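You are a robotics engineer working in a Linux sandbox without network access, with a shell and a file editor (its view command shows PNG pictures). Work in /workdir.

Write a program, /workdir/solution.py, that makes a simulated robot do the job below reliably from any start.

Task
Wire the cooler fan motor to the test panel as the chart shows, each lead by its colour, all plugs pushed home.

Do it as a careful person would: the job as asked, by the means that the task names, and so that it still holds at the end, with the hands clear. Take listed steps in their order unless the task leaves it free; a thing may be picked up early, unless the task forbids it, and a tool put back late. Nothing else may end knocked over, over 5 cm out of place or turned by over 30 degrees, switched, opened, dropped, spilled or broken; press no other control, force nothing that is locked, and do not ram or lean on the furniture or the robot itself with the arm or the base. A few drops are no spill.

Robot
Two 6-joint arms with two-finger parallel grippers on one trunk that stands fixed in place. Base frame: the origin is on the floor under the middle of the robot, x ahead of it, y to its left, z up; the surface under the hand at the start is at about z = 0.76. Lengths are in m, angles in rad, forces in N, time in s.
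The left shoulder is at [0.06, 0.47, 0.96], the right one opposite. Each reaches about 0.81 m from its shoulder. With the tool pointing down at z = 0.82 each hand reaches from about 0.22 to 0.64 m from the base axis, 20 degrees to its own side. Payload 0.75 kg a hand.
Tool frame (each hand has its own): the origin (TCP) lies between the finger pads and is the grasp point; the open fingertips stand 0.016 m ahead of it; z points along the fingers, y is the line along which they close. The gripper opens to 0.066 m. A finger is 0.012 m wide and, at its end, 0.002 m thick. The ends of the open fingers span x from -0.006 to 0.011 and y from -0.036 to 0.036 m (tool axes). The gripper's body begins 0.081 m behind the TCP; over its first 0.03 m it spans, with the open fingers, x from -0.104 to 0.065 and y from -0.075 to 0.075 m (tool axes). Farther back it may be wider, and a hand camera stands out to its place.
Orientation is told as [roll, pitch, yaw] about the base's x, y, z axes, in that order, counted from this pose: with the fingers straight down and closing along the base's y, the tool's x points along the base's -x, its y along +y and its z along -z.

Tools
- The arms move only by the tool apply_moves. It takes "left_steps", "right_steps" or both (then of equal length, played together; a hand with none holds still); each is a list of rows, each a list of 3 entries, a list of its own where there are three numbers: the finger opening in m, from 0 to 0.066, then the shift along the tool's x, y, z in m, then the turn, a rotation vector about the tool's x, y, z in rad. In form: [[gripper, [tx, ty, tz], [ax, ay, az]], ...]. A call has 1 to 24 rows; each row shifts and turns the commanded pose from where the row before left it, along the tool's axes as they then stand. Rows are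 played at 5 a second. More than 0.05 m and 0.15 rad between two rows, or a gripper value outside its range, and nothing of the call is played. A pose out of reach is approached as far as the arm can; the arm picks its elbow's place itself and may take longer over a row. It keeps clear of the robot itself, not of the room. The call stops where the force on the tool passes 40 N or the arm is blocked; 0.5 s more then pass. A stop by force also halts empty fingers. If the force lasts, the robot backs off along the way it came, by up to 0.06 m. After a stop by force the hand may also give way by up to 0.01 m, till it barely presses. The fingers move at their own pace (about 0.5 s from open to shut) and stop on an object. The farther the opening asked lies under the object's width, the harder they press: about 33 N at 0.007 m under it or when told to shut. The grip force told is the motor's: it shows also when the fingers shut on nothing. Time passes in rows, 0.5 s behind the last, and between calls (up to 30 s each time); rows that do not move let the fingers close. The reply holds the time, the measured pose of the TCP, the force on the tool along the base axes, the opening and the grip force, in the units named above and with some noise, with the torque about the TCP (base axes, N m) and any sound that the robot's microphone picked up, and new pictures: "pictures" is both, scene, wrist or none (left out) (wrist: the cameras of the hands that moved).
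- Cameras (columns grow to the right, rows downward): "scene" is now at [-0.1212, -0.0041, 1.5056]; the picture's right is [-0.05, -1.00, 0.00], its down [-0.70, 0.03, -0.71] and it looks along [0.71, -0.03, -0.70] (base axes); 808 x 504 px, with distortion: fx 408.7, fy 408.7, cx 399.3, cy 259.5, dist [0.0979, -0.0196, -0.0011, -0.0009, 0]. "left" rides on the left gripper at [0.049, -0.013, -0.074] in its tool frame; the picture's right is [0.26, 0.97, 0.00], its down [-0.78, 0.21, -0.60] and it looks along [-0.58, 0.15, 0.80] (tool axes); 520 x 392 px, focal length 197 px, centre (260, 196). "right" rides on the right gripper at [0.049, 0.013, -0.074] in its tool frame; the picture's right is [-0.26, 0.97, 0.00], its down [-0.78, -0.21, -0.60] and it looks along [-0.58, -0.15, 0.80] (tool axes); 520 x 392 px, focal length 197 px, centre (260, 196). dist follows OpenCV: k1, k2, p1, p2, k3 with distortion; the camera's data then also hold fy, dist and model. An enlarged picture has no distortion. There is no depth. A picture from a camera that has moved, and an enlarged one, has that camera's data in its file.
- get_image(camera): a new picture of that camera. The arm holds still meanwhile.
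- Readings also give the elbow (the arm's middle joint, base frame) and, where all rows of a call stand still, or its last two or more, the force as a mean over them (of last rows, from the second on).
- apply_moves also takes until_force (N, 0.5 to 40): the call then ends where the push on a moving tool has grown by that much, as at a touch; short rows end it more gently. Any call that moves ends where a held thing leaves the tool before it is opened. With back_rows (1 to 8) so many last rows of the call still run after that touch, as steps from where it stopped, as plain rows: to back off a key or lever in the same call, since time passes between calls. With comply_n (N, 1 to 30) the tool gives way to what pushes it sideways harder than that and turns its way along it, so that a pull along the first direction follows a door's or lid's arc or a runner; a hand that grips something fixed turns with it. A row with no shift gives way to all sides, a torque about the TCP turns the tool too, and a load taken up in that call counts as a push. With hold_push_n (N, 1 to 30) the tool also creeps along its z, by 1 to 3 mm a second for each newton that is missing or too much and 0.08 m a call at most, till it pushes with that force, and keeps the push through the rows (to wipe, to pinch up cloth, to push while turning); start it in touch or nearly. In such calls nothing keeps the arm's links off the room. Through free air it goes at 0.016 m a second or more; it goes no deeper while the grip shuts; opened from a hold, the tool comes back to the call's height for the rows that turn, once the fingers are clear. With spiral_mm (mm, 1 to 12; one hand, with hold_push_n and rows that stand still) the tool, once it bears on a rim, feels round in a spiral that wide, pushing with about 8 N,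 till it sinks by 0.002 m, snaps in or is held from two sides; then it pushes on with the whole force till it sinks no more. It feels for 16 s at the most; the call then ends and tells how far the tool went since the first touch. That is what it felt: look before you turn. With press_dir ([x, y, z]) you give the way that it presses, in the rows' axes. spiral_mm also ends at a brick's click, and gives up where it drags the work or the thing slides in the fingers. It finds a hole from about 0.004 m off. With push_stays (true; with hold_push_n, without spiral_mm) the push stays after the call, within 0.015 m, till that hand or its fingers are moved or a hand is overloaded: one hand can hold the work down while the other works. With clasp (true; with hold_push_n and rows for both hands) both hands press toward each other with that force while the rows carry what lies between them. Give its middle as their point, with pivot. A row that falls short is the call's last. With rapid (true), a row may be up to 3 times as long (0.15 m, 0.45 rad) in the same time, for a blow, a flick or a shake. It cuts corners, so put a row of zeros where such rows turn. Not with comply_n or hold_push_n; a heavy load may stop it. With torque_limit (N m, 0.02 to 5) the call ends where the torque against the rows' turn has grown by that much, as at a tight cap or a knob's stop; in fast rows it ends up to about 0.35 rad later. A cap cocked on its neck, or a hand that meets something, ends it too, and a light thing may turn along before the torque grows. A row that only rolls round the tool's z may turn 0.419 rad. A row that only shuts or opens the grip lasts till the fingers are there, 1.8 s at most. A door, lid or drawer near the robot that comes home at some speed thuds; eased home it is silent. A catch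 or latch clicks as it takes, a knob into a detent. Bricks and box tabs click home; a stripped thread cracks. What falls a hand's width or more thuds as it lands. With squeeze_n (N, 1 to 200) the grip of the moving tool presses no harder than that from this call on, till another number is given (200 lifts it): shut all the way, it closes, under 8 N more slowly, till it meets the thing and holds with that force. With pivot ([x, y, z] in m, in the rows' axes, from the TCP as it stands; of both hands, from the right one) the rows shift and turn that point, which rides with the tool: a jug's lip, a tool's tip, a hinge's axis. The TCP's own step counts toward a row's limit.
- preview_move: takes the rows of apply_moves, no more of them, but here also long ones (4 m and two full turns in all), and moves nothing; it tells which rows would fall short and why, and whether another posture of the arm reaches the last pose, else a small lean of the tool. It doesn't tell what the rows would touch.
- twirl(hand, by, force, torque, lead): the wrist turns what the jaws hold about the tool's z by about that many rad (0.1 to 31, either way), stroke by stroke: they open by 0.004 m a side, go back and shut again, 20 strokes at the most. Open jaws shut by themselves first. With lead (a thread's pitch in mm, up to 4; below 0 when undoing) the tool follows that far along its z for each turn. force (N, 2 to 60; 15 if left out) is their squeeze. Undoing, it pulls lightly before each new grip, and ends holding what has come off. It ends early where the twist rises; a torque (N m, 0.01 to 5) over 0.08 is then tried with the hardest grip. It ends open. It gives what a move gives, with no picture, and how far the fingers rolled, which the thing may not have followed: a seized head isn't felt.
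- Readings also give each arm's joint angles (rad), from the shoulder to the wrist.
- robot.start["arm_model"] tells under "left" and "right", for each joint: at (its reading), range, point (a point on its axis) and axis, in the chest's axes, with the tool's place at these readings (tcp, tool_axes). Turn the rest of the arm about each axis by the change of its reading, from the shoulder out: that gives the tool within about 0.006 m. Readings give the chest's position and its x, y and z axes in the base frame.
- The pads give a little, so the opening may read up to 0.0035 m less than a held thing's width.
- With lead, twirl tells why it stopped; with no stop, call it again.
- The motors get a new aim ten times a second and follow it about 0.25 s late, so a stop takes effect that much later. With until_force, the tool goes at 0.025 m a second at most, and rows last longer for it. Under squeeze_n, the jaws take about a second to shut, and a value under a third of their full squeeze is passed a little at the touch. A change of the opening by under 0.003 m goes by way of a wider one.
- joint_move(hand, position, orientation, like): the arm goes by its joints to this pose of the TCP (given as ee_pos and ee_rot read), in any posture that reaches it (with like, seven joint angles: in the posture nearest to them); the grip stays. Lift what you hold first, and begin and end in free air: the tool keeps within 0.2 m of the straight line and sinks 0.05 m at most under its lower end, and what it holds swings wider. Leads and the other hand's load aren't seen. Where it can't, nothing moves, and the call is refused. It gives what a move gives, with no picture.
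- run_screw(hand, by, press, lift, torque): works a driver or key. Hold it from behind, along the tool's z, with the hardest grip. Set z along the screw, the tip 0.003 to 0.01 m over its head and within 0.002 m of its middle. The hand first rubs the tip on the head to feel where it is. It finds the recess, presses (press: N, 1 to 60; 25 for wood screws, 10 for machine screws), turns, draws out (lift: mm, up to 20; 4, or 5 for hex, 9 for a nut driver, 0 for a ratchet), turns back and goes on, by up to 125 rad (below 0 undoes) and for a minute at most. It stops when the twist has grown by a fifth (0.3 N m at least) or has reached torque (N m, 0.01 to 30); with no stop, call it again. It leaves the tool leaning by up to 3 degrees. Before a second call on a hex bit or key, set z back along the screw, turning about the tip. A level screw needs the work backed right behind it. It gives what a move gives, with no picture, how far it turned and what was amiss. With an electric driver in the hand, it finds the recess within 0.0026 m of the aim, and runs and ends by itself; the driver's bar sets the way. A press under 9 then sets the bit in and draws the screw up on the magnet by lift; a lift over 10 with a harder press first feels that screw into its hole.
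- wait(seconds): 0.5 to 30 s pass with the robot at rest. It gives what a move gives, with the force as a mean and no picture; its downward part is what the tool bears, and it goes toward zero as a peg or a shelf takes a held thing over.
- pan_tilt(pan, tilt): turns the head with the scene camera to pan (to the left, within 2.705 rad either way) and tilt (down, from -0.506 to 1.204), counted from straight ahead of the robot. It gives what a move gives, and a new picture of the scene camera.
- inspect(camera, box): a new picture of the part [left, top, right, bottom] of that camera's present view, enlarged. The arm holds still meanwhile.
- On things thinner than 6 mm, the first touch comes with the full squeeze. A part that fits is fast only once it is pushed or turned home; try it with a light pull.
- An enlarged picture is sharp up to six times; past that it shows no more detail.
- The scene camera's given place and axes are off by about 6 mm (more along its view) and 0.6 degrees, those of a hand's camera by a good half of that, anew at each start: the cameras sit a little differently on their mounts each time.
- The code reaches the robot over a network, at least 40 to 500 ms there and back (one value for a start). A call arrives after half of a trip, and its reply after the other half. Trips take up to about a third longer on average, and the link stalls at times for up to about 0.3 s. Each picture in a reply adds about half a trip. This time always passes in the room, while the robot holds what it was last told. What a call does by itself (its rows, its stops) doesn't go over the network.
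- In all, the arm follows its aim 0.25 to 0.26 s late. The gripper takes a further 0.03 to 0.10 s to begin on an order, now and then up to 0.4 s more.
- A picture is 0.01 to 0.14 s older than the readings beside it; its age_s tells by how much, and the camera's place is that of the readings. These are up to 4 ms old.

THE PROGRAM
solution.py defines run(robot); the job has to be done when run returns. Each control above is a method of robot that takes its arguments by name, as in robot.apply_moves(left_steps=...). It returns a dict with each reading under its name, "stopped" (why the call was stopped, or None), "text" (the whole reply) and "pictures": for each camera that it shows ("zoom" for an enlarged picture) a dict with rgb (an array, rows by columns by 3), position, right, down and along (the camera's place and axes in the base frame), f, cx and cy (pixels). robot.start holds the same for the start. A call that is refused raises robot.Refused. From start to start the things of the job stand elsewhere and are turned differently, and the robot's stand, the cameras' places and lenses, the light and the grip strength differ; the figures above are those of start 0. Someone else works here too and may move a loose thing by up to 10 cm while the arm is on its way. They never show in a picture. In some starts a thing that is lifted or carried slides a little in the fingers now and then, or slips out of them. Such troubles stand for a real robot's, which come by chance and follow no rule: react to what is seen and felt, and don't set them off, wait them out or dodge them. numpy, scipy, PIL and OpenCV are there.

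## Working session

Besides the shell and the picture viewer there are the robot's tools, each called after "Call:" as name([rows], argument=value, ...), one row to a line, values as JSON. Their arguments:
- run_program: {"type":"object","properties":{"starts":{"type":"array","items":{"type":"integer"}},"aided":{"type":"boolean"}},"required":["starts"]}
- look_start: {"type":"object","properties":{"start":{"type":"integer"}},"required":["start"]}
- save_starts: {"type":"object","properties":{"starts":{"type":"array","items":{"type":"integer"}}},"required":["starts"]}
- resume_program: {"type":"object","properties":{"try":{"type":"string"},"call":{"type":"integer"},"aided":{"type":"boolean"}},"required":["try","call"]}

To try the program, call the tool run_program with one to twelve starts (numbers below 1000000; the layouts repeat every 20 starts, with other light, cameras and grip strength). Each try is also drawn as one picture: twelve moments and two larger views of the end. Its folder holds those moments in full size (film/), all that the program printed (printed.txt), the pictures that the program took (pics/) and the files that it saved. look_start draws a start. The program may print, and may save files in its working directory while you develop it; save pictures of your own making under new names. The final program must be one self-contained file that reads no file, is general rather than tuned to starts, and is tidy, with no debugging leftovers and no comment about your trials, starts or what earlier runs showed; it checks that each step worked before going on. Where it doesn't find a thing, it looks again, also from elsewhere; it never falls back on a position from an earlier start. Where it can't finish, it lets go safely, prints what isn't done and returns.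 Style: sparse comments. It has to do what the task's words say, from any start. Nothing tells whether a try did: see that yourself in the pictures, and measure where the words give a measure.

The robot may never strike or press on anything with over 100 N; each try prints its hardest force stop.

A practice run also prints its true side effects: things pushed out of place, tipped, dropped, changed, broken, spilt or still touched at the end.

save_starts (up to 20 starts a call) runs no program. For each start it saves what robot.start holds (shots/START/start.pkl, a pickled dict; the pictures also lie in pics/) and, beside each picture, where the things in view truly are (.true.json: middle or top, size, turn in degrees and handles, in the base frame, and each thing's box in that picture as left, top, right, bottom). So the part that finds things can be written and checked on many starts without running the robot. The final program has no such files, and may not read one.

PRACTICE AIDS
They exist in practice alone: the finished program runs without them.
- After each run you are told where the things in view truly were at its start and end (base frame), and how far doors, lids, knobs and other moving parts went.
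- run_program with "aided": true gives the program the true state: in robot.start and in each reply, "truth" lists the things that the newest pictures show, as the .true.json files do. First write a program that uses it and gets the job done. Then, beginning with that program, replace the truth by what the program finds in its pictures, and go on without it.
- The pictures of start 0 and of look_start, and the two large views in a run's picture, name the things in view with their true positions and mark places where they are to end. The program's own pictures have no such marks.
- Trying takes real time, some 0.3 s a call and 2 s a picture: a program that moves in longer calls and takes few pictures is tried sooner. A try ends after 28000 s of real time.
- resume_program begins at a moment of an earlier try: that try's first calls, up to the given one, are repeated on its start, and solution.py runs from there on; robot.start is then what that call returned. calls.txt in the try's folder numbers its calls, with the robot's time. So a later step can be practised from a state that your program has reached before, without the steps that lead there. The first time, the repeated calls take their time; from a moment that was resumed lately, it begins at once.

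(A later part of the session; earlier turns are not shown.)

View /workdir/pics/a.png

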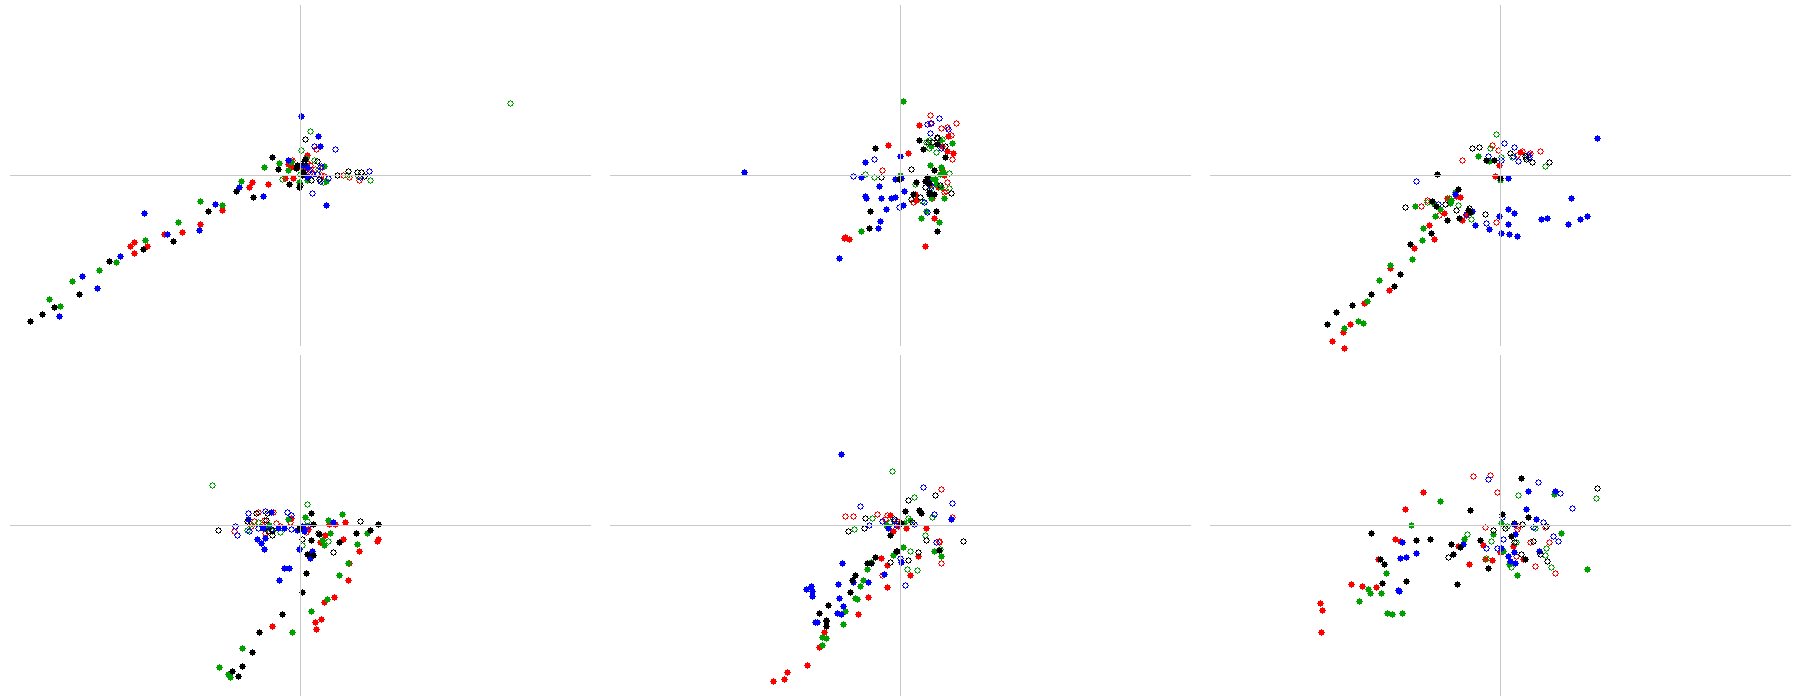

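```bash
cd /workdir; ls; ls src dev; wc -l src/* dev/*; cat src/a_base.py
```

```text
__pycache__
dev
pics
runs
shots
solution.py
src
start0
tools_view.py
tools_view2.py
dev:
build.sh
cal.pkl
e1.py
e2.py
e3.py
e4.py
e5.py
e6.py
exp1.py
fake.py
kin.py
lay.py
lg.py
lib0.py
mont.py
prev.npy
t1.py
t2.py
t3.py
t4.py
t5.py
t6.py
t7.py
t8.py
t9.py
tail.py
tk.py
tk2.py
tp1.py
tp2.py
tp3.py
tplan.py
tv1.py
vis0.py

src:
a_base.py
b_vision.py
c_motion.py
d_plan.py
e_job.py
     348 src/a_base.py
     287 src/b_vision.py
     259 src/c_motion.py
     203 src/d_plan.py
     189 src/e_job.py
       4 dev/build.sh
   33035 dev/cal.pkl
      35 dev/e1.py
      42 dev/e2.py
      15 dev/e3.py
      53 dev/e4.py
      29 dev/e5.py
      21 dev/e6.py
      32 dev/exp1.py
      57 dev/fake.py
      30 dev/kin.py
      13 dev/lay.py
      21 dev/lg.py
      55 dev/lib0.py
      10 dev/mont.py
      32 dev/prev.npy
      24 dev/t1.py
      26 dev/t2.py
      20 dev/t3.py
      31 dev/t4.py
      21 dev/t5.py
      19 dev/t6.py
       8 dev/t7.py
      25 dev/t8.py
      36 dev/t9.py
      53 dev/tail.py
      19 dev/tk.py
      21 dev/tk2.py
      13 dev/tp1.py
      15 dev/tp2.py
      28 dev/tp3.py
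      29 dev/tplan.py
      47 dev/tv1.py
      33 dev/vis0.py
   35238 total
"""Wires the cooler fan motor to the test panel with four banana leads."""
from collections import namedtuple
from itertools import combinations, product

import cv2
import numpy as np
from scipy.spatial.transform import Rotation

# Leads in working order: the two sockets of each, and its length between the plugs.
CHART = {'yellow': ('RUN', 'OUT'), 'blue': ('START', '2.5 uF'), 'black': ('N', 'COM'), 'red': ('IN', 'L')}
LENGTH = {'yellow': 0.47, 'blue': 0.39, 'red': 0.29, 'black': 0.32}
ROWS = {'panel': (('N', '4 uF', '2.5 uF', 'OUT', 'IN', 'L'), 0.042), 'motor': (('RUN', 'START', 'COM'), 0.040)}
OWNER = {name: unit for unit, (names, _) in ROWS.items() for name in names}

TABLE, SOCKET_Z, DISC = 0.76, 0.80, 0.0075
# A plug, measured from the middle of its body.
RADIUS, HALF, TIP, BOOT = 0.0057, 0.015, 0.028, 0.0235
HANDS = ('left', 'right')
SIDE = {'left': 1, 'right': -1}
EYE = {hand: np.array([0.049, -0.013 * SIDE[hand], -0.074]) for hand in HANDS}
UP = np.array([0.0, 0.0, 1.0])
DOWNWARD = np.diag([-1.0, 1.0, -1.0])

Plug = namedtuple('Plug', 'centre axis score')


class Setback(Exception):
    """A step did not work; the job goes on from a new look."""


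def norm(v):
    return np.linalg.norm(v, axis=-1)


def unit(v):
    return v / np.maximum(norm(v), 1e-12)[..., None]


def ramp(v, low, high):
    return np.clip((v - low) / (high - low), 0, 1)


def spin(vector):
    vector = np.asarray(vector, float)
    return Rotation.from_rotvec(vector.reshape(-1, 3)).as_matrix().reshape(vector.shape + (3,))


def unspin(matrix):
    return Rotation.from_matrix(matrix.reshape(-1, 3, 3)).as_rotvec().reshape(matrix.shape[:-1])


def flip(matrix):
    return np.swapaxes(matrix, -1, -2)


def apply(matrix, v):
    return (matrix @ np.asarray(v)[..., None])[..., 0]


def heading(yaw):
    return np.stack([np.cos(yaw), np.sin(yaw), np.zeros_like(yaw)], -1)


def bearing(v):
    return np.arctan2(v[..., 1], v[..., 0])


def stance(yaw, tilt, roll=0.0):
    """Tool axes with the fingers leaning by tilt toward yaw, then rolled about that heading."""
    return (spin(np.multiply.outer(yaw, UP)) @ spin(np.multiply.outer(roll, [1.0, 0, 0]))
            @ spin(np.multiply.outer(tilt, [0, -1.0, 0])) @ DOWNWARD)


def between(a, b):
    """The least rotation that takes direction a to direction b."""
    across = np.cross(a, b)
    return spin(unit(across) * np.arctan2(norm(across), np.sum(a * b, -1))[..., None])


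class Arm:
    """Kinematics of one arm; every method takes batches."""
    JOINTS = [0, 1, 3, 4, 5, 6]

    def __init__(self, start, hand):
        model = start['arm_model'][hand]
        chest = np.array(start['chest position'])
        self.at, self.range, self.point, self.axis = (
            np.array(model[key], float)[self.JOINTS] for key in ('at', 'range', 'point', 'axis'))
        self.point += chest
        self.axis = unit(self.axis)
        self.tcp = np.array(model['tcp']) + chest
        self.axes = Rotation.from_matrix(np.array(model['tool_axes']).T).as_matrix()
        self.shoulder, elbow, wrist = self.point[[1, 2, 4]]
        upper, fore = elbow - self.shoulder, wrist - elbow
        self.upper, self.fore, self.hand = norm(upper), norm(fore), norm(self.tcp - wrist)
        self.azimuth = bearing(wrist - self.shoulder)
        self.slopes = [np.arctan2(v[2], v @ heading(self.azimuth)) for v in (upper, fore)]

    def forward(self, q):
        """TCP, tool axes, and each joint's point and axis."""
        turns = spin(self.axis * (q - self.at)[..., None])
        rot, shift = np.broadcast_to(np.eye(3), q.shape[:-1] + (3, 3)), 0.0
        points, axes = [], []
        for j in range(6):
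            points.append(rot @ self.point[j] + shift)
            axes.append(rot @ self.axis[j])
            rot = rot @ turns[..., j, :, :]
            shift = points[-1] - rot @ self.point[j]
        return rot @ self.tcp + shift, rot @ self.axes, np.stack(points, -2), np.stack(axes, -2)

    def pose(self, q):
        return self.forward(q)[:2]

    def jacobian(self, q):
        p, _, points, axes = self.forward(q)
        return flip(np.concatenate([np.cross(axes, p[..., None, :] - points), axes], -1))

    def inverse(self, p, rot, branch=1):
        """Joint angles with the wrist bent to the side given by branch (1 or -1)."""
        v = p - self.hand * rot[..., 2] - self.shoulder
        far, rise = norm(v), np.arctan2(v[..., 2], norm(v[..., :2]))
        a, b = self.upper, self.fore
        upper = rise + np.arccos(np.clip((a * a + far ** 2 - b * b) / (2 * a * far), -1, 1)) - self.slopes[0]
        fore = rise - np.arccos(np.clip((b * b + far ** 2 - a * a) / (2 * b * far), -1, 1)) - self.slopes[1]
        q = np.zeros(v.shape[:-1] + (6,))
        q[..., :3] = self.at[:3] + np.stack([self.axis[0, 2] * (bearing(v) - self.azimuth), -upper, upper - fore], -1)
        _, straight, _, axes = self.forward(q)
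        basis = np.stack([axes[..., 3, :], axes[..., 4, :], np.cross(axes[..., 3, :], axes[..., 4, :])], -1)
        m = flip(basis) @ rot @ flip(straight) @ basis
        q[..., 3] = np.arctan2(branch * m[..., 1, 0], -branch * m[..., 2, 0])
        q[..., 4] = branch * np.arctan2(np.hypot(m[..., 1, 0], m[..., 2, 0]), m[..., 0, 0])
        q[..., 5] = np.arctan2(branch * m[..., 0, 1], branch * m[..., 0, 2])
        return q

    def nearest(self, p, rot, like):
        options = np.array([self.inverse(p, rot, branch) for branch in (1, -1)])
        options[..., [3, 5]] += 2 * np.pi * np.round((like - options)[..., [3, 5]] / (2 * np.pi))
        return np.where((norm(options[0] - like) <= norm(options[1] - like))[..., None], options[0], options[1])

    def through(self, points, q):
        """Keeps the wrist angles of q and solves the first three joints for these TCP points."""
        q = q.copy()
        for _ in range(7):
            jac = self.jacobian(q)[..., :3, :3]
            step = apply(flip(jac) @ np.linalg.inv(jac @ flip(jac) + 1e-4 * np.eye(3)), points - self.pose(q)[0])
            q[..., :3] += np.clip(step, -0.4, 0.4)
        return q

    def slack(self, q):
        """How far, in rad, the joints are from their stops and the elbow from straight."""
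        stops = np.minimum(q - self.range[:, 0], self.range[:, 1] - q).min(-1)
        bend = q[..., 2] - self.at[2] + self.slopes[0] - self.slopes[1]
        return np.minimum(stops, bend - 0.3)

    def loads(self, q):
        """Relative gravity torques at the joints."""
        p, _, points, axes = self.forward(q)
        masses = np.stack([points[..., 2, :], points[..., 4, :], (p + points[..., 4, :]) / 2], -2)
        weights = np.array([[0, 0, 0], [0.8, 0.6, 0.9], [0, 1.2, 1.8], [0, 0, 8], [0, 0, 8], [0, 0, 0]])
        levers = weights @ masses - weights.sum(1)[:, None] * points
        return np.sum(axes * np.cross(levers, -UP), -1)


class View:
    """A picture with its camera; hand and q tell the arm that it rides on."""

    def __init__(self, picture, hand=None, q=None, opening=0.0):
        self.hand, self.q, self.opening, self.tool = hand, q, opening, None
        self.image = picture['rgb'].astype(np.float32)
        self.f, self.middle = picture['f'], np.array([picture['cx'], picture['cy']])
        axes = Rotation.from_matrix(np.array([picture[key] for key in ('right', 'down', 'along')])).as_matrix()
        self.told = self.place, self.axes = np.array(picture['position'], float), axes
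        self.masks = {}

    def project(self, points, pose=None):
        place, axes = pose or (self.place, self.axes)
        v = (points - place[..., None, :] if pose else points - place) @ flip(axes)
        return self.middle + self.f * v[..., :2] / np.maximum(v[..., 2:], 1e-3)

    def at_height(self, pixels, z):
        rays = np.concatenate([(pixels - self.middle) / self.f, np.ones(pixels.shape[:-1] + (1,))], -1) @ self.axes
        return self.place + rays * (z - self.place[2]) / np.minimum(rays[..., 2:], -1e-3)

    def shows(self, pixels, border=0):
        return np.all((pixels >= border) & (pixels <= np.array(self.image.shape[1::-1]) - 1 - border), -1)

    def scale(self, point):
        """Pixels per metre at a point."""
        return self.f / max((point - self.place) @ self.axes[2], 0.01)

    def behind_fingers(self, points, margin=0.0):
        if self.hand is None:
            return np.zeros(points.shape[:-1], bool)
        p, rot = self.tool
        eye, local = (self.place - p) @ rot, (points - p) @ rot
        share = np.linspace(0.04, 0.105, 27) / norm(local - eye)[..., None]
        x, y, z = np.moveaxis(eye + np.minimum(share, 1)[..., None] * (local - eye)[..., None, :], -1, 0)
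        return np.any((np.abs(y) > max(self.opening / 2, RADIUS + 0.0001) - margin) & (z < 0.017 + margin)
                      & (np.abs(x - 0.002) < 0.007 + margin + 0.2 * (0.016 - z)), -1)

    def mask(self, colour):
        if colour not in self.masks:
            self.masks[colour] = likeness(cv2.GaussianBlur(self.image, (0, 0), 0.7), colour)
        return self.masks[colour]


class World:
    """Kalman filter over the errors of the cameras and arms and the poses of motor and panel."""
    WANDER = np.array([0.002, 0.002, 0.002, 0.004, 0.004, 0.004])

    def __init__(self, arms):
        self.arms = arms
        spreads = {'scene': [0.006] * 3 + [0.011] * 3, 'panel': [0.1, 0.1, 0.3], 'motor': [0.1, 0.1, 0.3]}
        for hand in HANDS:
            spreads[hand, 'offset'] = [0.015] * 3 + [0.035] * 3
            spreads[hand, 'flex'] = [1e-6] + [0.008] * 4 + [1e-6]
            spreads[hand, 'wander'] = self.WANDER
            spreads[hand, 'mount'] = [0.0035] * 3 + [0.005] * 3
        ends = np.cumsum([len(s) for s in spreads.values()])
        self.part = {key: slice(end - len(s), end) for (key, s), end in zip(spreads.items(), ends)}
        self.cov = np.diag(np.concatenate(list(spreads.values())) ** 2)
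        self.x = np.zeros(len(self.cov))
        self.last = {hand: arm.at for hand, arm in arms.items()}

    def memory(self, hand, q):
        return np.exp(-norm(q - self.last[hand]) / 0.4)

    def error(self, hand, q, x=None):
        """True joint angles less the readings q."""
        x = self.x if x is None else x
        offset, flex, wander = (x[..., self.part[hand, key]] for key in ('offset', 'flex', 'wander'))
        return offset + flex * self.arms[hand].loads(q) + wander * self.memory(hand, q)[..., None]

    def tool(self, hand, q, x=None):
        return self.arms[hand].pose(q + self.error(hand, q, x))

    def camera(self, view, x):
        place, axes = view.told
        if view.hand is None:
            shift = x[..., self.part['scene']]
            return place + shift[..., :3], axes @ flip(spin(shift[..., 3:]))
        mount = x[..., self.part[view.hand, 'mount']]
        p0, rot0 = self.arms[view.hand].pose(view.q)
        p, rot = self.tool(view.hand, view.q, x)
        return p + apply(rot, (place - p0) @ rot0 + mount[..., :3]), axes @ rot0 @ flip(rot @ spin(mount[..., 3:]))

    def settle(self, view):
        view.place, view.axes = self.camera(view, self.x)
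        if view.hand:
            view.tool = self.tool(view.hand, view.q)
        return view

    def frame(self, name):
        """Middle of the socket row, the direction into its face, and the direction to the left."""
        x, y, yaw = self.x[self.part[OWNER.get(name, name)]]
        return np.array([x, y, SOCKET_Z]), heading(yaw), heading(yaw + np.pi / 2)

    def socket(self, name, x=None):
        pose = (self.x if x is None else x)[..., self.part[OWNER[name]]]
        names, pitch = ROWS[OWNER[name]]
        along = pitch * ((len(names) - 1) / 2 - names.index(name))
        return pose * [1, 1, 0] + SOCKET_Z * UP + along * heading(pose[..., 2] + np.pi / 2)

    def loosen(self, name, spread):
        part = self.part[name]
        self.cov[part, part] += np.diag(np.square(spread))

    def reset(self, name, pose):
        part = self.part[name]
        self.x[part] = pose
        self.cov[part], self.cov[:, part] = 0, 0
        self.loosen(name, [0.012, 0.012, 0.05])

    def arrive(self, hand, q):
        """What the arm's model misses at one posture fades as the arm moves on."""
        keep, part = self.memory(hand, q), self.part[hand, 'wander']
        self.x[part] *= keep
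        self.cov[part] *= keep
        self.cov[:, part] *= keep
        self.loosen((hand, 'wander'), self.WANDER * np.sqrt(1 - keep ** 2))
        self.last[hand] = q

    def pixels(self, view, names):
        def predict(x):
            points = np.stack([self.socket(name, x) for name in names], -2)
            return view.project(points, self.camera(view, x)).reshape(len(x), -1)
        return predict

    @staticmethod
    def linearise(predict, x):
        values = predict(np.vstack([x, x + 1e-6 * np.eye(len(x))]))
        return values[0], (values[1:] - values[0]).T / 1e-6

    def update(self, predict, seen, noise):
        x = self.x
        for _ in range(4):
            value, jac = self.linearise(predict, x)
            gain = self.cov @ jac.T @ np.linalg.inv(jac @ self.cov @ jac.T + noise ** 2 * np.eye(len(value)))
            x = self.x + gain @ (seen - value + jac @ (x - self.x))
        self.x, self.cov = x, self.cov - gain @ jac @ self.cov
        self.cov = (self.cov + self.cov.T) / 2

    def learn(self, view, found, noise=0.0002):
        """Takes in sockets seen at these pixels."""
        if found:
            names = list(found)
            noise = max(0.3, noise * view.scale(self.socket(names[0])))
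            self.update(self.pixels(view, names), np.ravel([found[name] for name in names]), noise)
            self.settle(view)

    def learn_mount(self, view, point, pixel):
        """Takes in a point of the hand, given in tool axes, seen at this pixel."""
        def predict(x):
            p, rot = self.tool(view.hand, view.q, x)
            return view.project((p + rot @ point)[:, None], self.camera(view, x))[:, 0]
        self.update(predict, pixel, 0.8)

    def match(self, view, blobs, names):
        """The largest consistent pairing of dark discs with these sockets."""
        if not len(blobs) or not names:
            return {}
        mean, jac = self.linearise(self.pixels(view, names), self.x)
        scales = np.array([view.scale(self.socket(name)) for name in names])
        cov = jac @ self.cov @ jac.T + np.diag(np.repeat(np.maximum(0.6, 0.0005 * scales), 2) ** 2)
        sized = np.abs(np.log(blobs[:, 2] / (2 * DISC * scales[:, None]))) < 0.33
        rows = np.arange(2 * len(names)).reshape(-1, 2)

        def distances(mean, cov):
            gaps = blobs[:, :2] - mean.reshape(-1, 1, 2)
            inverse = np.linalg.inv(cov[rows[:, :, None], rows[:, None, :]])
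            return np.where(sized, np.sum(gaps @ inverse * gaps, -1), np.inf)

        best, best_score = {}, 0
        for i, j in np.argwhere(distances(mean, cov) < 16):
            m, c, pairs, score = mean, cov, {}, 0
            while True:
                score += 1 - distances(m, c)[i, j] / 40
                pairs[i] = j
                gain = c[:, rows[i]] @ np.linalg.inv(c[np.ix_(rows[i], rows[i])])
                m, c = m + gain @ (blobs[j, :2] - m[rows[i]]), c - gain @ c[rows[i]] + 1e-6 * np.eye(len(c))
                rest = distances(m, c)
                rest[list(pairs)] = rest[:, list(pairs.values())] = np.inf
                i, j = np.unravel_index(rest.argmin(), rest.shape)
                if rest[i, j] > 16:
                    break
            if score > best_score:
                best, best_score = pairs, score
        return {names[i]: blobs[j, :2] for i, j in best.items()}
```

```bash
cd /workdir; cat src/b_vision.py
```

```text
def sample(image, pixels):
    flat = np.asarray(pixels, np.float32).reshape(-1, pixels.shape[-2], 2)
    values = cv2.remap(image, flat[..., 0], flat[..., 1], cv2.INTER_LINEAR, borderMode=cv2.BORDER_REPLICATE)
    return values.reshape(pixels.shape[:-1] + image.shape[2:])


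def likeness(image, colour):
    """How much each pixel looks like a lead of this colour, from 0 to 1."""
    r, g, b = np.moveaxis(image, -1, 0)
    top = image.max(-1) + 8
    if colour == 'red':
        return ramp((r - 2 * g + b) / (r + g + b + 20), 0.17, 0.33) * ramp((r - b) / top, 0.15, 0.3)
    if colour == 'yellow':
        return ramp((np.minimum(r, g) - b) / top, 0.26, 0.44) * ramp(g / (r + 1), 0.58, 0.7)
    if colour == 'blue':
        return ramp((b - r) / top, 0.15, 0.4)
    return ramp(np.abs(r - b) / (r + b + 25), 0.24, 0.12) * ramp(top, 235, 105)


def dark_discs(view):
    """Dark ellipses on a light ground, as rows of column, row and long diameter."""
    grey = cv2.GaussianBlur(view.image.mean(2), (0, 0), 0.6)
    ground = cv2.morphologyEx(grey, cv2.MORPH_CLOSE, np.ones((41, 41), np.uint8))
    found = []
    for level in (0.7, 0.55, 0.82, 0.9):
        dark = ((grey < level * ground) & (ground > 90)).astype(np.uint8)
        for outline in cv2.findContours(dark, cv2.RETR_CCOMP, cv2.CHAIN_APPROX_NONE)[0]:
            area = -cv2.contourArea(outline, True)
            if not 10 <= len(outline) <= 300 or area < 8:
                continue
            centre, sizes, _ = cv2.fitEllipse(outline)
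            solid = cv2.contourArea(cv2.convexHull(outline)) < 1.12 * area + 2
            if solid and min(sizes) > 1 and abs(4 * area / (np.pi * sizes[0] * sizes[1]) - 1) < 0.08:
                if all(np.hypot(centre[0] - u, centre[1] - v) > 3 for u, v, _ in found):
                    found.append((*centre, max(sizes) + 1))
    return np.array(found).reshape(-1, 3)


def find_row(view, blobs, name, free):
    """Searches the whole picture for a unit's row of free sockets; gives its pose and their pixels."""
    names, pitch = ROWS[name]
    points = view.at_height(blobs[:, :2], SOCKET_Z)
    keep = [i for i, p in enumerate(points)
            if norm(p[:2]) < 1 and abs(np.log(blobs[i, 2] / (2 * DISC * view.scale(p)))) < 0.2]
    blobs, points = blobs[keep], points[keep]
    along = np.array([pitch * ((len(names) - 1) / 2 - names.index(socket)) for socket in free])
    best, best_score = (None, {}), 0
    for a, b, (i, j) in product(points, points, combinations(range(len(free)), 2)):
        step = (a - b) / (along[i] - along[j])
        if abs(norm(step) - 1) < 0.045 and step[1] > 0.6:
            middle = a - along[i] * step
            gaps = norm(middle + along[:, None, None] * step - points)
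            score = np.sum(ramp(gaps.min(1), 0.003, 0)) - 5 * abs(norm(step) - 1)
            if score > best_score:
                found = {socket: blobs[gap.argmin(), :2] for socket, gap in zip(free, gaps) if gap.min() < 0.003}
                best, best_score = (np.array([*middle[:2], bearing(step) - np.pi / 2]), found), score
    return best


def edges(view, mask, pixels, normals, reach, width):
    """Along each outward normal: the offset in pixels at which the mask falls off, and how clearly."""
    n, w = int(np.ceil(reach)), max(2, int(round(width)))
    offsets = np.arange(-n - w, n + w) + 0.5
    line = pixels[:, None] + offsets[:, None] * normals[:, None]
    sums = np.pad(np.cumsum(sample(mask, line), 1), ((0, 0), (1, 0)))
    steps = (2 * sums[:, w:-w] - sums[:, :-2 * w] - sums[:, 2 * w:]) / w
    best = np.argmax(steps - 0.2 * np.abs(np.arange(-n, n + 1)) / n, 1)
    strength = steps[np.arange(len(best)), best] * view.shows(pixels, 3)
    span = 3 if w > 2 else 2
    near = best[:, None] - n + np.arange(-span, span + 0.1, 0.5)
    colours = sample(view.image, pixels[:, None] + near[..., None] * normals[:, None])
    change = colours[:, :1] - colours[:, -1:]
    inside = np.clip(np.sum((colours - colours[:, -1:]) * change, -1) / (np.sum(change ** 2, -1) + 1), 0, 1)
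    return best - n - span - 0.25 + 0.5 * inside.sum(1), strength


def fit_disc(view, centre, left, reach):
    """Fits the rim of a partly hidden socket near centre; gives its middle and the share of rim seen."""
    scale = view.scale(centre)
    grey = cv2.GaussianBlur(view.image.min(2), (0, 0), 0.7)
    plane = np.array([left, UP])
    angles = np.linspace(0, 2 * np.pi, 40, endpoint=False)
    ring = np.stack([np.cos(angles), np.sin(angles)], -1) @ plane
    grid = np.arange(-reach, reach + 1e-6, 0.0005)
    places = centre + np.array(list(product(grid, grid))) @ plane
    light = np.percentile(sample(grey, view.project(places[::7, None] + 1.4 * DISC * ring)), 95)
    dark = ramp(grey, 0.85 * light, 0.45 * light).astype(np.float32)
    inner, deep, outer = (sample(dark, view.project(places[:, None] + k * DISC * ring)) for k in (0.87, 0.7, 1.14))
    centre = places[np.mean(np.maximum(np.minimum(inner, deep) - outer, 0), 1).argmax()]
    for search in (0.0012, 0.0008, 0.0006):
        pixels = view.project(centre + DISC * ring)
        tangents = np.roll(pixels, -1, 0) - np.roll(pixels, 1, 0)
        normals = unit(tangents[:, ::-1] * [1, -1])
        normals *= np.sign(np.sum(normals * (pixels - view.project(centre)), -1))[:, None]
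        offsets, strength = edges(view, dark, pixels, normals, max(2, search * scale), 0.0006 * scale)
        weights = (strength > 0.4) / (1 + (offsets / max(1, search * scale / 2)) ** 2)
        jac = normals @ (view.project(centre + 1e-5 * plane) - view.project(centre)).T / 1e-5
        centre = centre + np.linalg.solve(jac.T * weights @ jac + 1e6 * np.eye(2), jac.T * weights @ offsets) @ plane
    return centre, np.mean((strength > 0.4) & (np.abs(offsets) < max(1, 0.0004 * scale)))


def outline(view, centre, axis):
    """Points on a plug's silhouette, and for each a second point that gives the contour's direction."""
    eye = view.place - centre
    ahead = eye @ axis
    toward = unit(eye - ahead * axis)
    across = np.cross(axis, toward)
    graze = np.arccos(min(0.9, RADIUS / (eye @ toward)))
    stations = []
    for sign in (1, -1):
        stations += [(s, RADIUS, sign * graze, 1e-4, 0, 0) for s in np.linspace(-0.0135, 0.014, 14)]
        stations += [(-HALF - k * (BOOT - HALF), 0.004 - 0.0014 * k, sign * graze, 1e-4, 1.65e-5, 0)
                     for k in np.linspace(0.3, 0.9, 5)]
        hidden_end = sign * ahead < HALF
        arc = np.linspace(-0.9, 0.9, 15) * graze if hidden_end else np.pi + np.linspace(-0.9, 0.9, 15) * (np.pi - graze)
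        stations += [(sign * HALF, RADIUS - 0.0002, angle, 0, 0, 0.02) for angle in arc]
    stations = np.array(stations)

    def place(s, r, angle):
        return centre + s[:, None] * axis + r[:, None] * (np.cos(angle)[:, None] * toward + np.sin(angle)[:, None] * across)

    points, beside = place(*stations[:, :3].T), place(*(stations[:, :3] + stations[:, 3:]).T)
    circle = np.linspace(0, 2 * np.pi, 16)
    pixels, clear = view.project(points), np.ones(len(points), bool)
    for rings, own in (([(-HALF, RADIUS), (HALF, RADIUS)], stations[:, 1] > 0.005),
                       ([(-HALF, 0.0042), (-BOOT, 0.003), (-0.034, 0.003)], stations[:, 1] < 0.005),
                       ([(HALF, 0.002), (TIP, 0.002)], np.full(len(points), ahead < HALF))):
        hull = cv2.convexHull(view.project(np.vstack([place(s + 0 * circle, r + 0 * circle, circle)
                                                      for s, r in rings])).astype(np.float32))
        clear &= own | np.array([cv2.pointPolygonTest(hull, (float(u), float(v)), True) < -1 for u, v in pixels])
    inward = centre + np.clip(stations[:, :1], -BOOT, HALF) * np.where(stations[:, 5:] > 0, 0.5, 1) * axis
    return points[clear], beside[clear], inward[clear]


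def fit_plug(view, colour, start, frame, spread):
    """Fits a plug's silhouette. spread holds how far it may lie from start: along the three rows of
    frame (the first is its axis), and in turn toward the other two."""
    centre, axis = start.centre, start.axis
    scale = view.scale(centre)
    prior = np.diag(1 / np.square(spread))
    state = np.zeros(5)
    for search in (0.005, 0.004, 0.003, 0.002, 0.0012, 0.0008, 0.0008):
        points, beside, inward = outline(view, centre, axis)
        seen = ~view.behind_fingers(points)
        points, beside, inward = points[seen], beside[seen], inward[seen]
        if len(points) < 8:
            return Plug(centre, axis, 0.0)
        pixels = view.project(points)
        normals = unit((view.project(beside) - pixels)[:, ::-1] * [1, -1])
        normals *= np.sign(np.sum(normals * (pixels - view.project(inward)), -1))[:, None]
        offsets, strength = edges(view, view.mask(colour), pixels, normals, max(2, search * scale), 0.0008 * scale)
        lever = ((points - centre) @ axis)[:, None]
        moves = [np.broadcast_to(row, points.shape) for row in frame] + [lever * row for row in frame[1:]]
        jac = np.stack([np.sum((view.project(points + 1e-5 * m) - pixels) * normals, -1) for m in moves], -1) / 1e-5
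        noise, step = max(0.6, 0.25 * search * scale), np.zeros(5)
        for k in range(3):
            weights = ramp(strength, 0.2, 0.5) / (noise ** 2 * (1 + 3 * (k == 0)) + (offsets - jac @ step) ** 2)
            step = np.linalg.solve(jac.T * weights @ jac + prior, jac.T * weights @ offsets - prior @ state)
        state += step
        centre, axis = start.centre + state[:3] @ frame, unit(start.axis + state[3:] @ frame[1:])
    return Plug(centre, axis, np.mean((strength > 0.3) & (np.abs(offsets - jac @ step) < max(1, 0.0004 * scale))))


def level_frame(axis):
    left = unit(np.cross(UP, axis))
    return np.array([axis, left, np.cross(axis, left)])


def patch(s, t):
    return np.array(list(product(s, t)), float) * 0.001


# Where a lying plug shows its colour and where it does not, in its own axes.
STENCIL = [(patch(np.arange(-12, 13, 4), (-4, -2, 0, 2, 4)), 1.0), (patch((-28, -25, -22, -19), (0,)), 0.3),
           (patch(np.arange(-12, 13, 4), (-10.5, 10.5)), -0.7), (patch((22, 25), (-4, 0, 4)), -0.6),
           (patch((-27, -24), (-7, 7)), -0.3)]


def lying_plugs(view, colour, low, high):
    """Plugs of this colour that lie on the table between the corners low and high, the clearest first."""
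    z = TABLE + RADIUS
    xs, ys = (np.arange(a - 0.03, b + 0.03, 0.001) for a, b in zip(low[:2], high[:2]))
    grid = np.stack(np.meshgrid(xs, ys, z), -1)[:, :, 0]
    pixels = view.project(grid)
    top = sample(view.mask(colour), pixels) * view.shows(pixels).astype(np.float32)
    thick, wide = cv2.blur(top, (9, 9)), cv2.blur(top, (41, 41))
    likely = (thick > 0.55) & (wide < 0.6) & np.all((grid[..., :2] > low[:2]) & (grid[..., :2] < high[:2]), -1)
    likely = likely[::2, ::2]
    likely[likely] = ~view.behind_fingers(grid[::2, ::2][likely], 0.003)
    cells = np.argwhere(likely)[:20000, ::-1] * 2.0
    if not len(cells):
        return []
    yaws = np.radians(np.arange(0, 360, 10))
    offsets = np.vstack([points for points, _ in STENCIL]) * 1000
    weights = np.concatenate([np.full(len(points), weight / len(points)) for points, weight in STENCIL])
    scores = np.array([sample(top, cells[:, None] + offsets @ spin(yaw * UP)[:2, :2].T) @ weights for yaw in yaws])
    plugs = []
    for _ in range(8):
        k, i = np.unravel_index(scores.argmax(), scores.shape)
        if scores[k, i] < 0.62:
            break
        guess = Plug(grid[int(cells[i, 1]), int(cells[i, 0])], heading(yaws[k]), scores[k, i])
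        gaps = (cells - cells[i]) @ level_frame(guess.axis)[:2, :2].T
        scores[:, (np.abs(gaps[:, 0]) < 24) & (np.abs(gaps[:, 1]) < 8)] = 0
        plug = fit_plug(view, colour, guess, level_frame(guess.axis), [0.004, 0.004, 1e-5, 0.15, 0.01])
        if plug.score > 0.4:
            plugs.append(plug._replace(score=(plug.score + guess.score / 1.3) / 2))
    return sorted(plugs, key=lambda plug: -plug.score)


def held_plug(view, colour, guess):
    """Finds the plug between the fingers; guess and result are in tool axes."""
    p, rot = view.tool
    fits = []
    for slide, pitch in product((0, -0.005, 0.005, -0.011, 0.011), (0, -0.2, 0.2, -0.45, 0.45)):
        axis = rot @ spin([0, pitch, 0]) @ guess.axis
        frame = np.array([axis, rot[:, 1], np.cross(axis, rot[:, 1])])
        start = Plug(p + rot @ guess.centre + slide * axis, axis, 0)
        fit = fit_plug(view, colour, start, frame, [0.006, 0.001, 0.002, 0.02, 0.15])
        fits.append((fit.score - 0.1 * abs(pitch) - 3 * abs(slide), fit))
        if fit.score > 0.85:
            break
    best = max(fits, key=lambda pair: pair[0])[1]
    return Plug((best.centre - p) @ rot, best.axis @ rot, best.score)


def fingertip(views, side):
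    """The corner of an open finger in tool axes, its pixel, and how clearly the views show it."""
    corner = np.array([0.0084, side * 0.0334, 0.016])
    p, rot = views[0].tool
    pixel, *ends = views[0].project(p + (corner + np.array([[0, 0, 0], [-5, 0, 0], [1, 2.3 * side, -5]]) / 1000) @ rot.T)
    ways = unit(ends - pixel)
    grid = pixel + np.array(list(product(np.arange(-25, 25.1, 0.5), repeat=2)))
    total = 0
    for view, (way, other) in product(views, (ways, ways[::-1])):
        bright, out = np.log(view.image.max(2) + 20), 1.2 * unit(way * (way @ other) - other)
        line = grid[:, None] + np.arange(2.0, 14)[:, None] * way
        total = total + np.clip(sample(bright, line + out) - sample(bright, line - out), -0.3, 1).mean(1)
    return corner, grid[total.argmax()], total.max() / (2 * len(views))


class TableMap:
    """What the head camera shows of the table, as maps with cells of 2 mm."""
    CELL, LOW, HIGH = 0.002, np.array([0.12, -0.7]), np.array([0.8, 0.7])

    def __init__(self, views, hidden):
        self.view = views[0]
        xs, ys = (np.arange(a, b, self.CELL) for a, b in zip(self.LOW, self.HIGH))
        self.grid = np.stack(np.meshgrid(xs, ys, TABLE + 0.002, indexing='ij'), -1)[:, :, 0]
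        self.leads = {colour: np.zeros(self.grid.shape[:2], bool) for colour in CHART}
        self.bare = np.zeros(self.grid.shape[:2], bool)
        for view in views:
            pixels = view.project(self.grid)
            shown = view.shows(pixels)
            top = sample(cv2.GaussianBlur(view.image, (0, 0), 1), pixels) + 5
            tint = np.log(top[..., :2] / top[..., 1:])
            wood = shown & (tint[..., 0] > 0.2) & (tint[..., 1] > 0)
            if wood.any():
                usual, light = np.median(tint[wood], 0), np.median(top[wood][:, 0])
                self.bare |= shown & (norm(tint - usual) < 0.3) & (top[..., 0] > 0.45 * light)
            for colour in CHART:
                self.leads[colour] |= shown & (sample(view.mask(colour), pixels) > 0.5)
        disc = cv2.getStructuringElement(cv2.MORPH_ELLIPSE, (11, 11))
        solid = cv2.morphologyEx((~self.bare).astype(np.uint8), cv2.MORPH_OPEN, disc) > 0
        shade = cv2.resize(hidden(self.grid[2::5, 2::5], 0.012).astype(np.uint8), self.bare.shape[::-1]) > 0
        self.things = solid & ~shade & (self.grid[..., 0] > 0.24)
        for mask in self.leads.values():
            mask &= ~solid & ~shade

    def at(self, layer, points):
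        cells = np.clip(np.round((points[..., :2] - self.LOW) / self.CELL).astype(int), 0, np.array(layer.shape) - 1)
        return layer[cells[..., 0], cells[..., 1]]

    def around(self, points):
        """The share of bare table on a ring round each point."""
        return self.at(self.bare, points[..., None, :] + 0.03 * heading(np.linspace(0, 6, 22))).mean(-1)

    def room(self, taken):
        return cv2.distanceTransform((~taken).astype(np.uint8), cv2.DIST_L2, 3) * self.CELL

    def may_be_filled(self, points):
        """Whether something standing on the table could reach up to these points."""
        eye = self.view.place
        behind = eye + (points - eye) * (TABLE - eye[2]) / (points[..., 2:] - eye[2])
        return self.at(self.things, points) & self.at(self.things, behind) & self.at(self.things, (points + behind) / 2)
```

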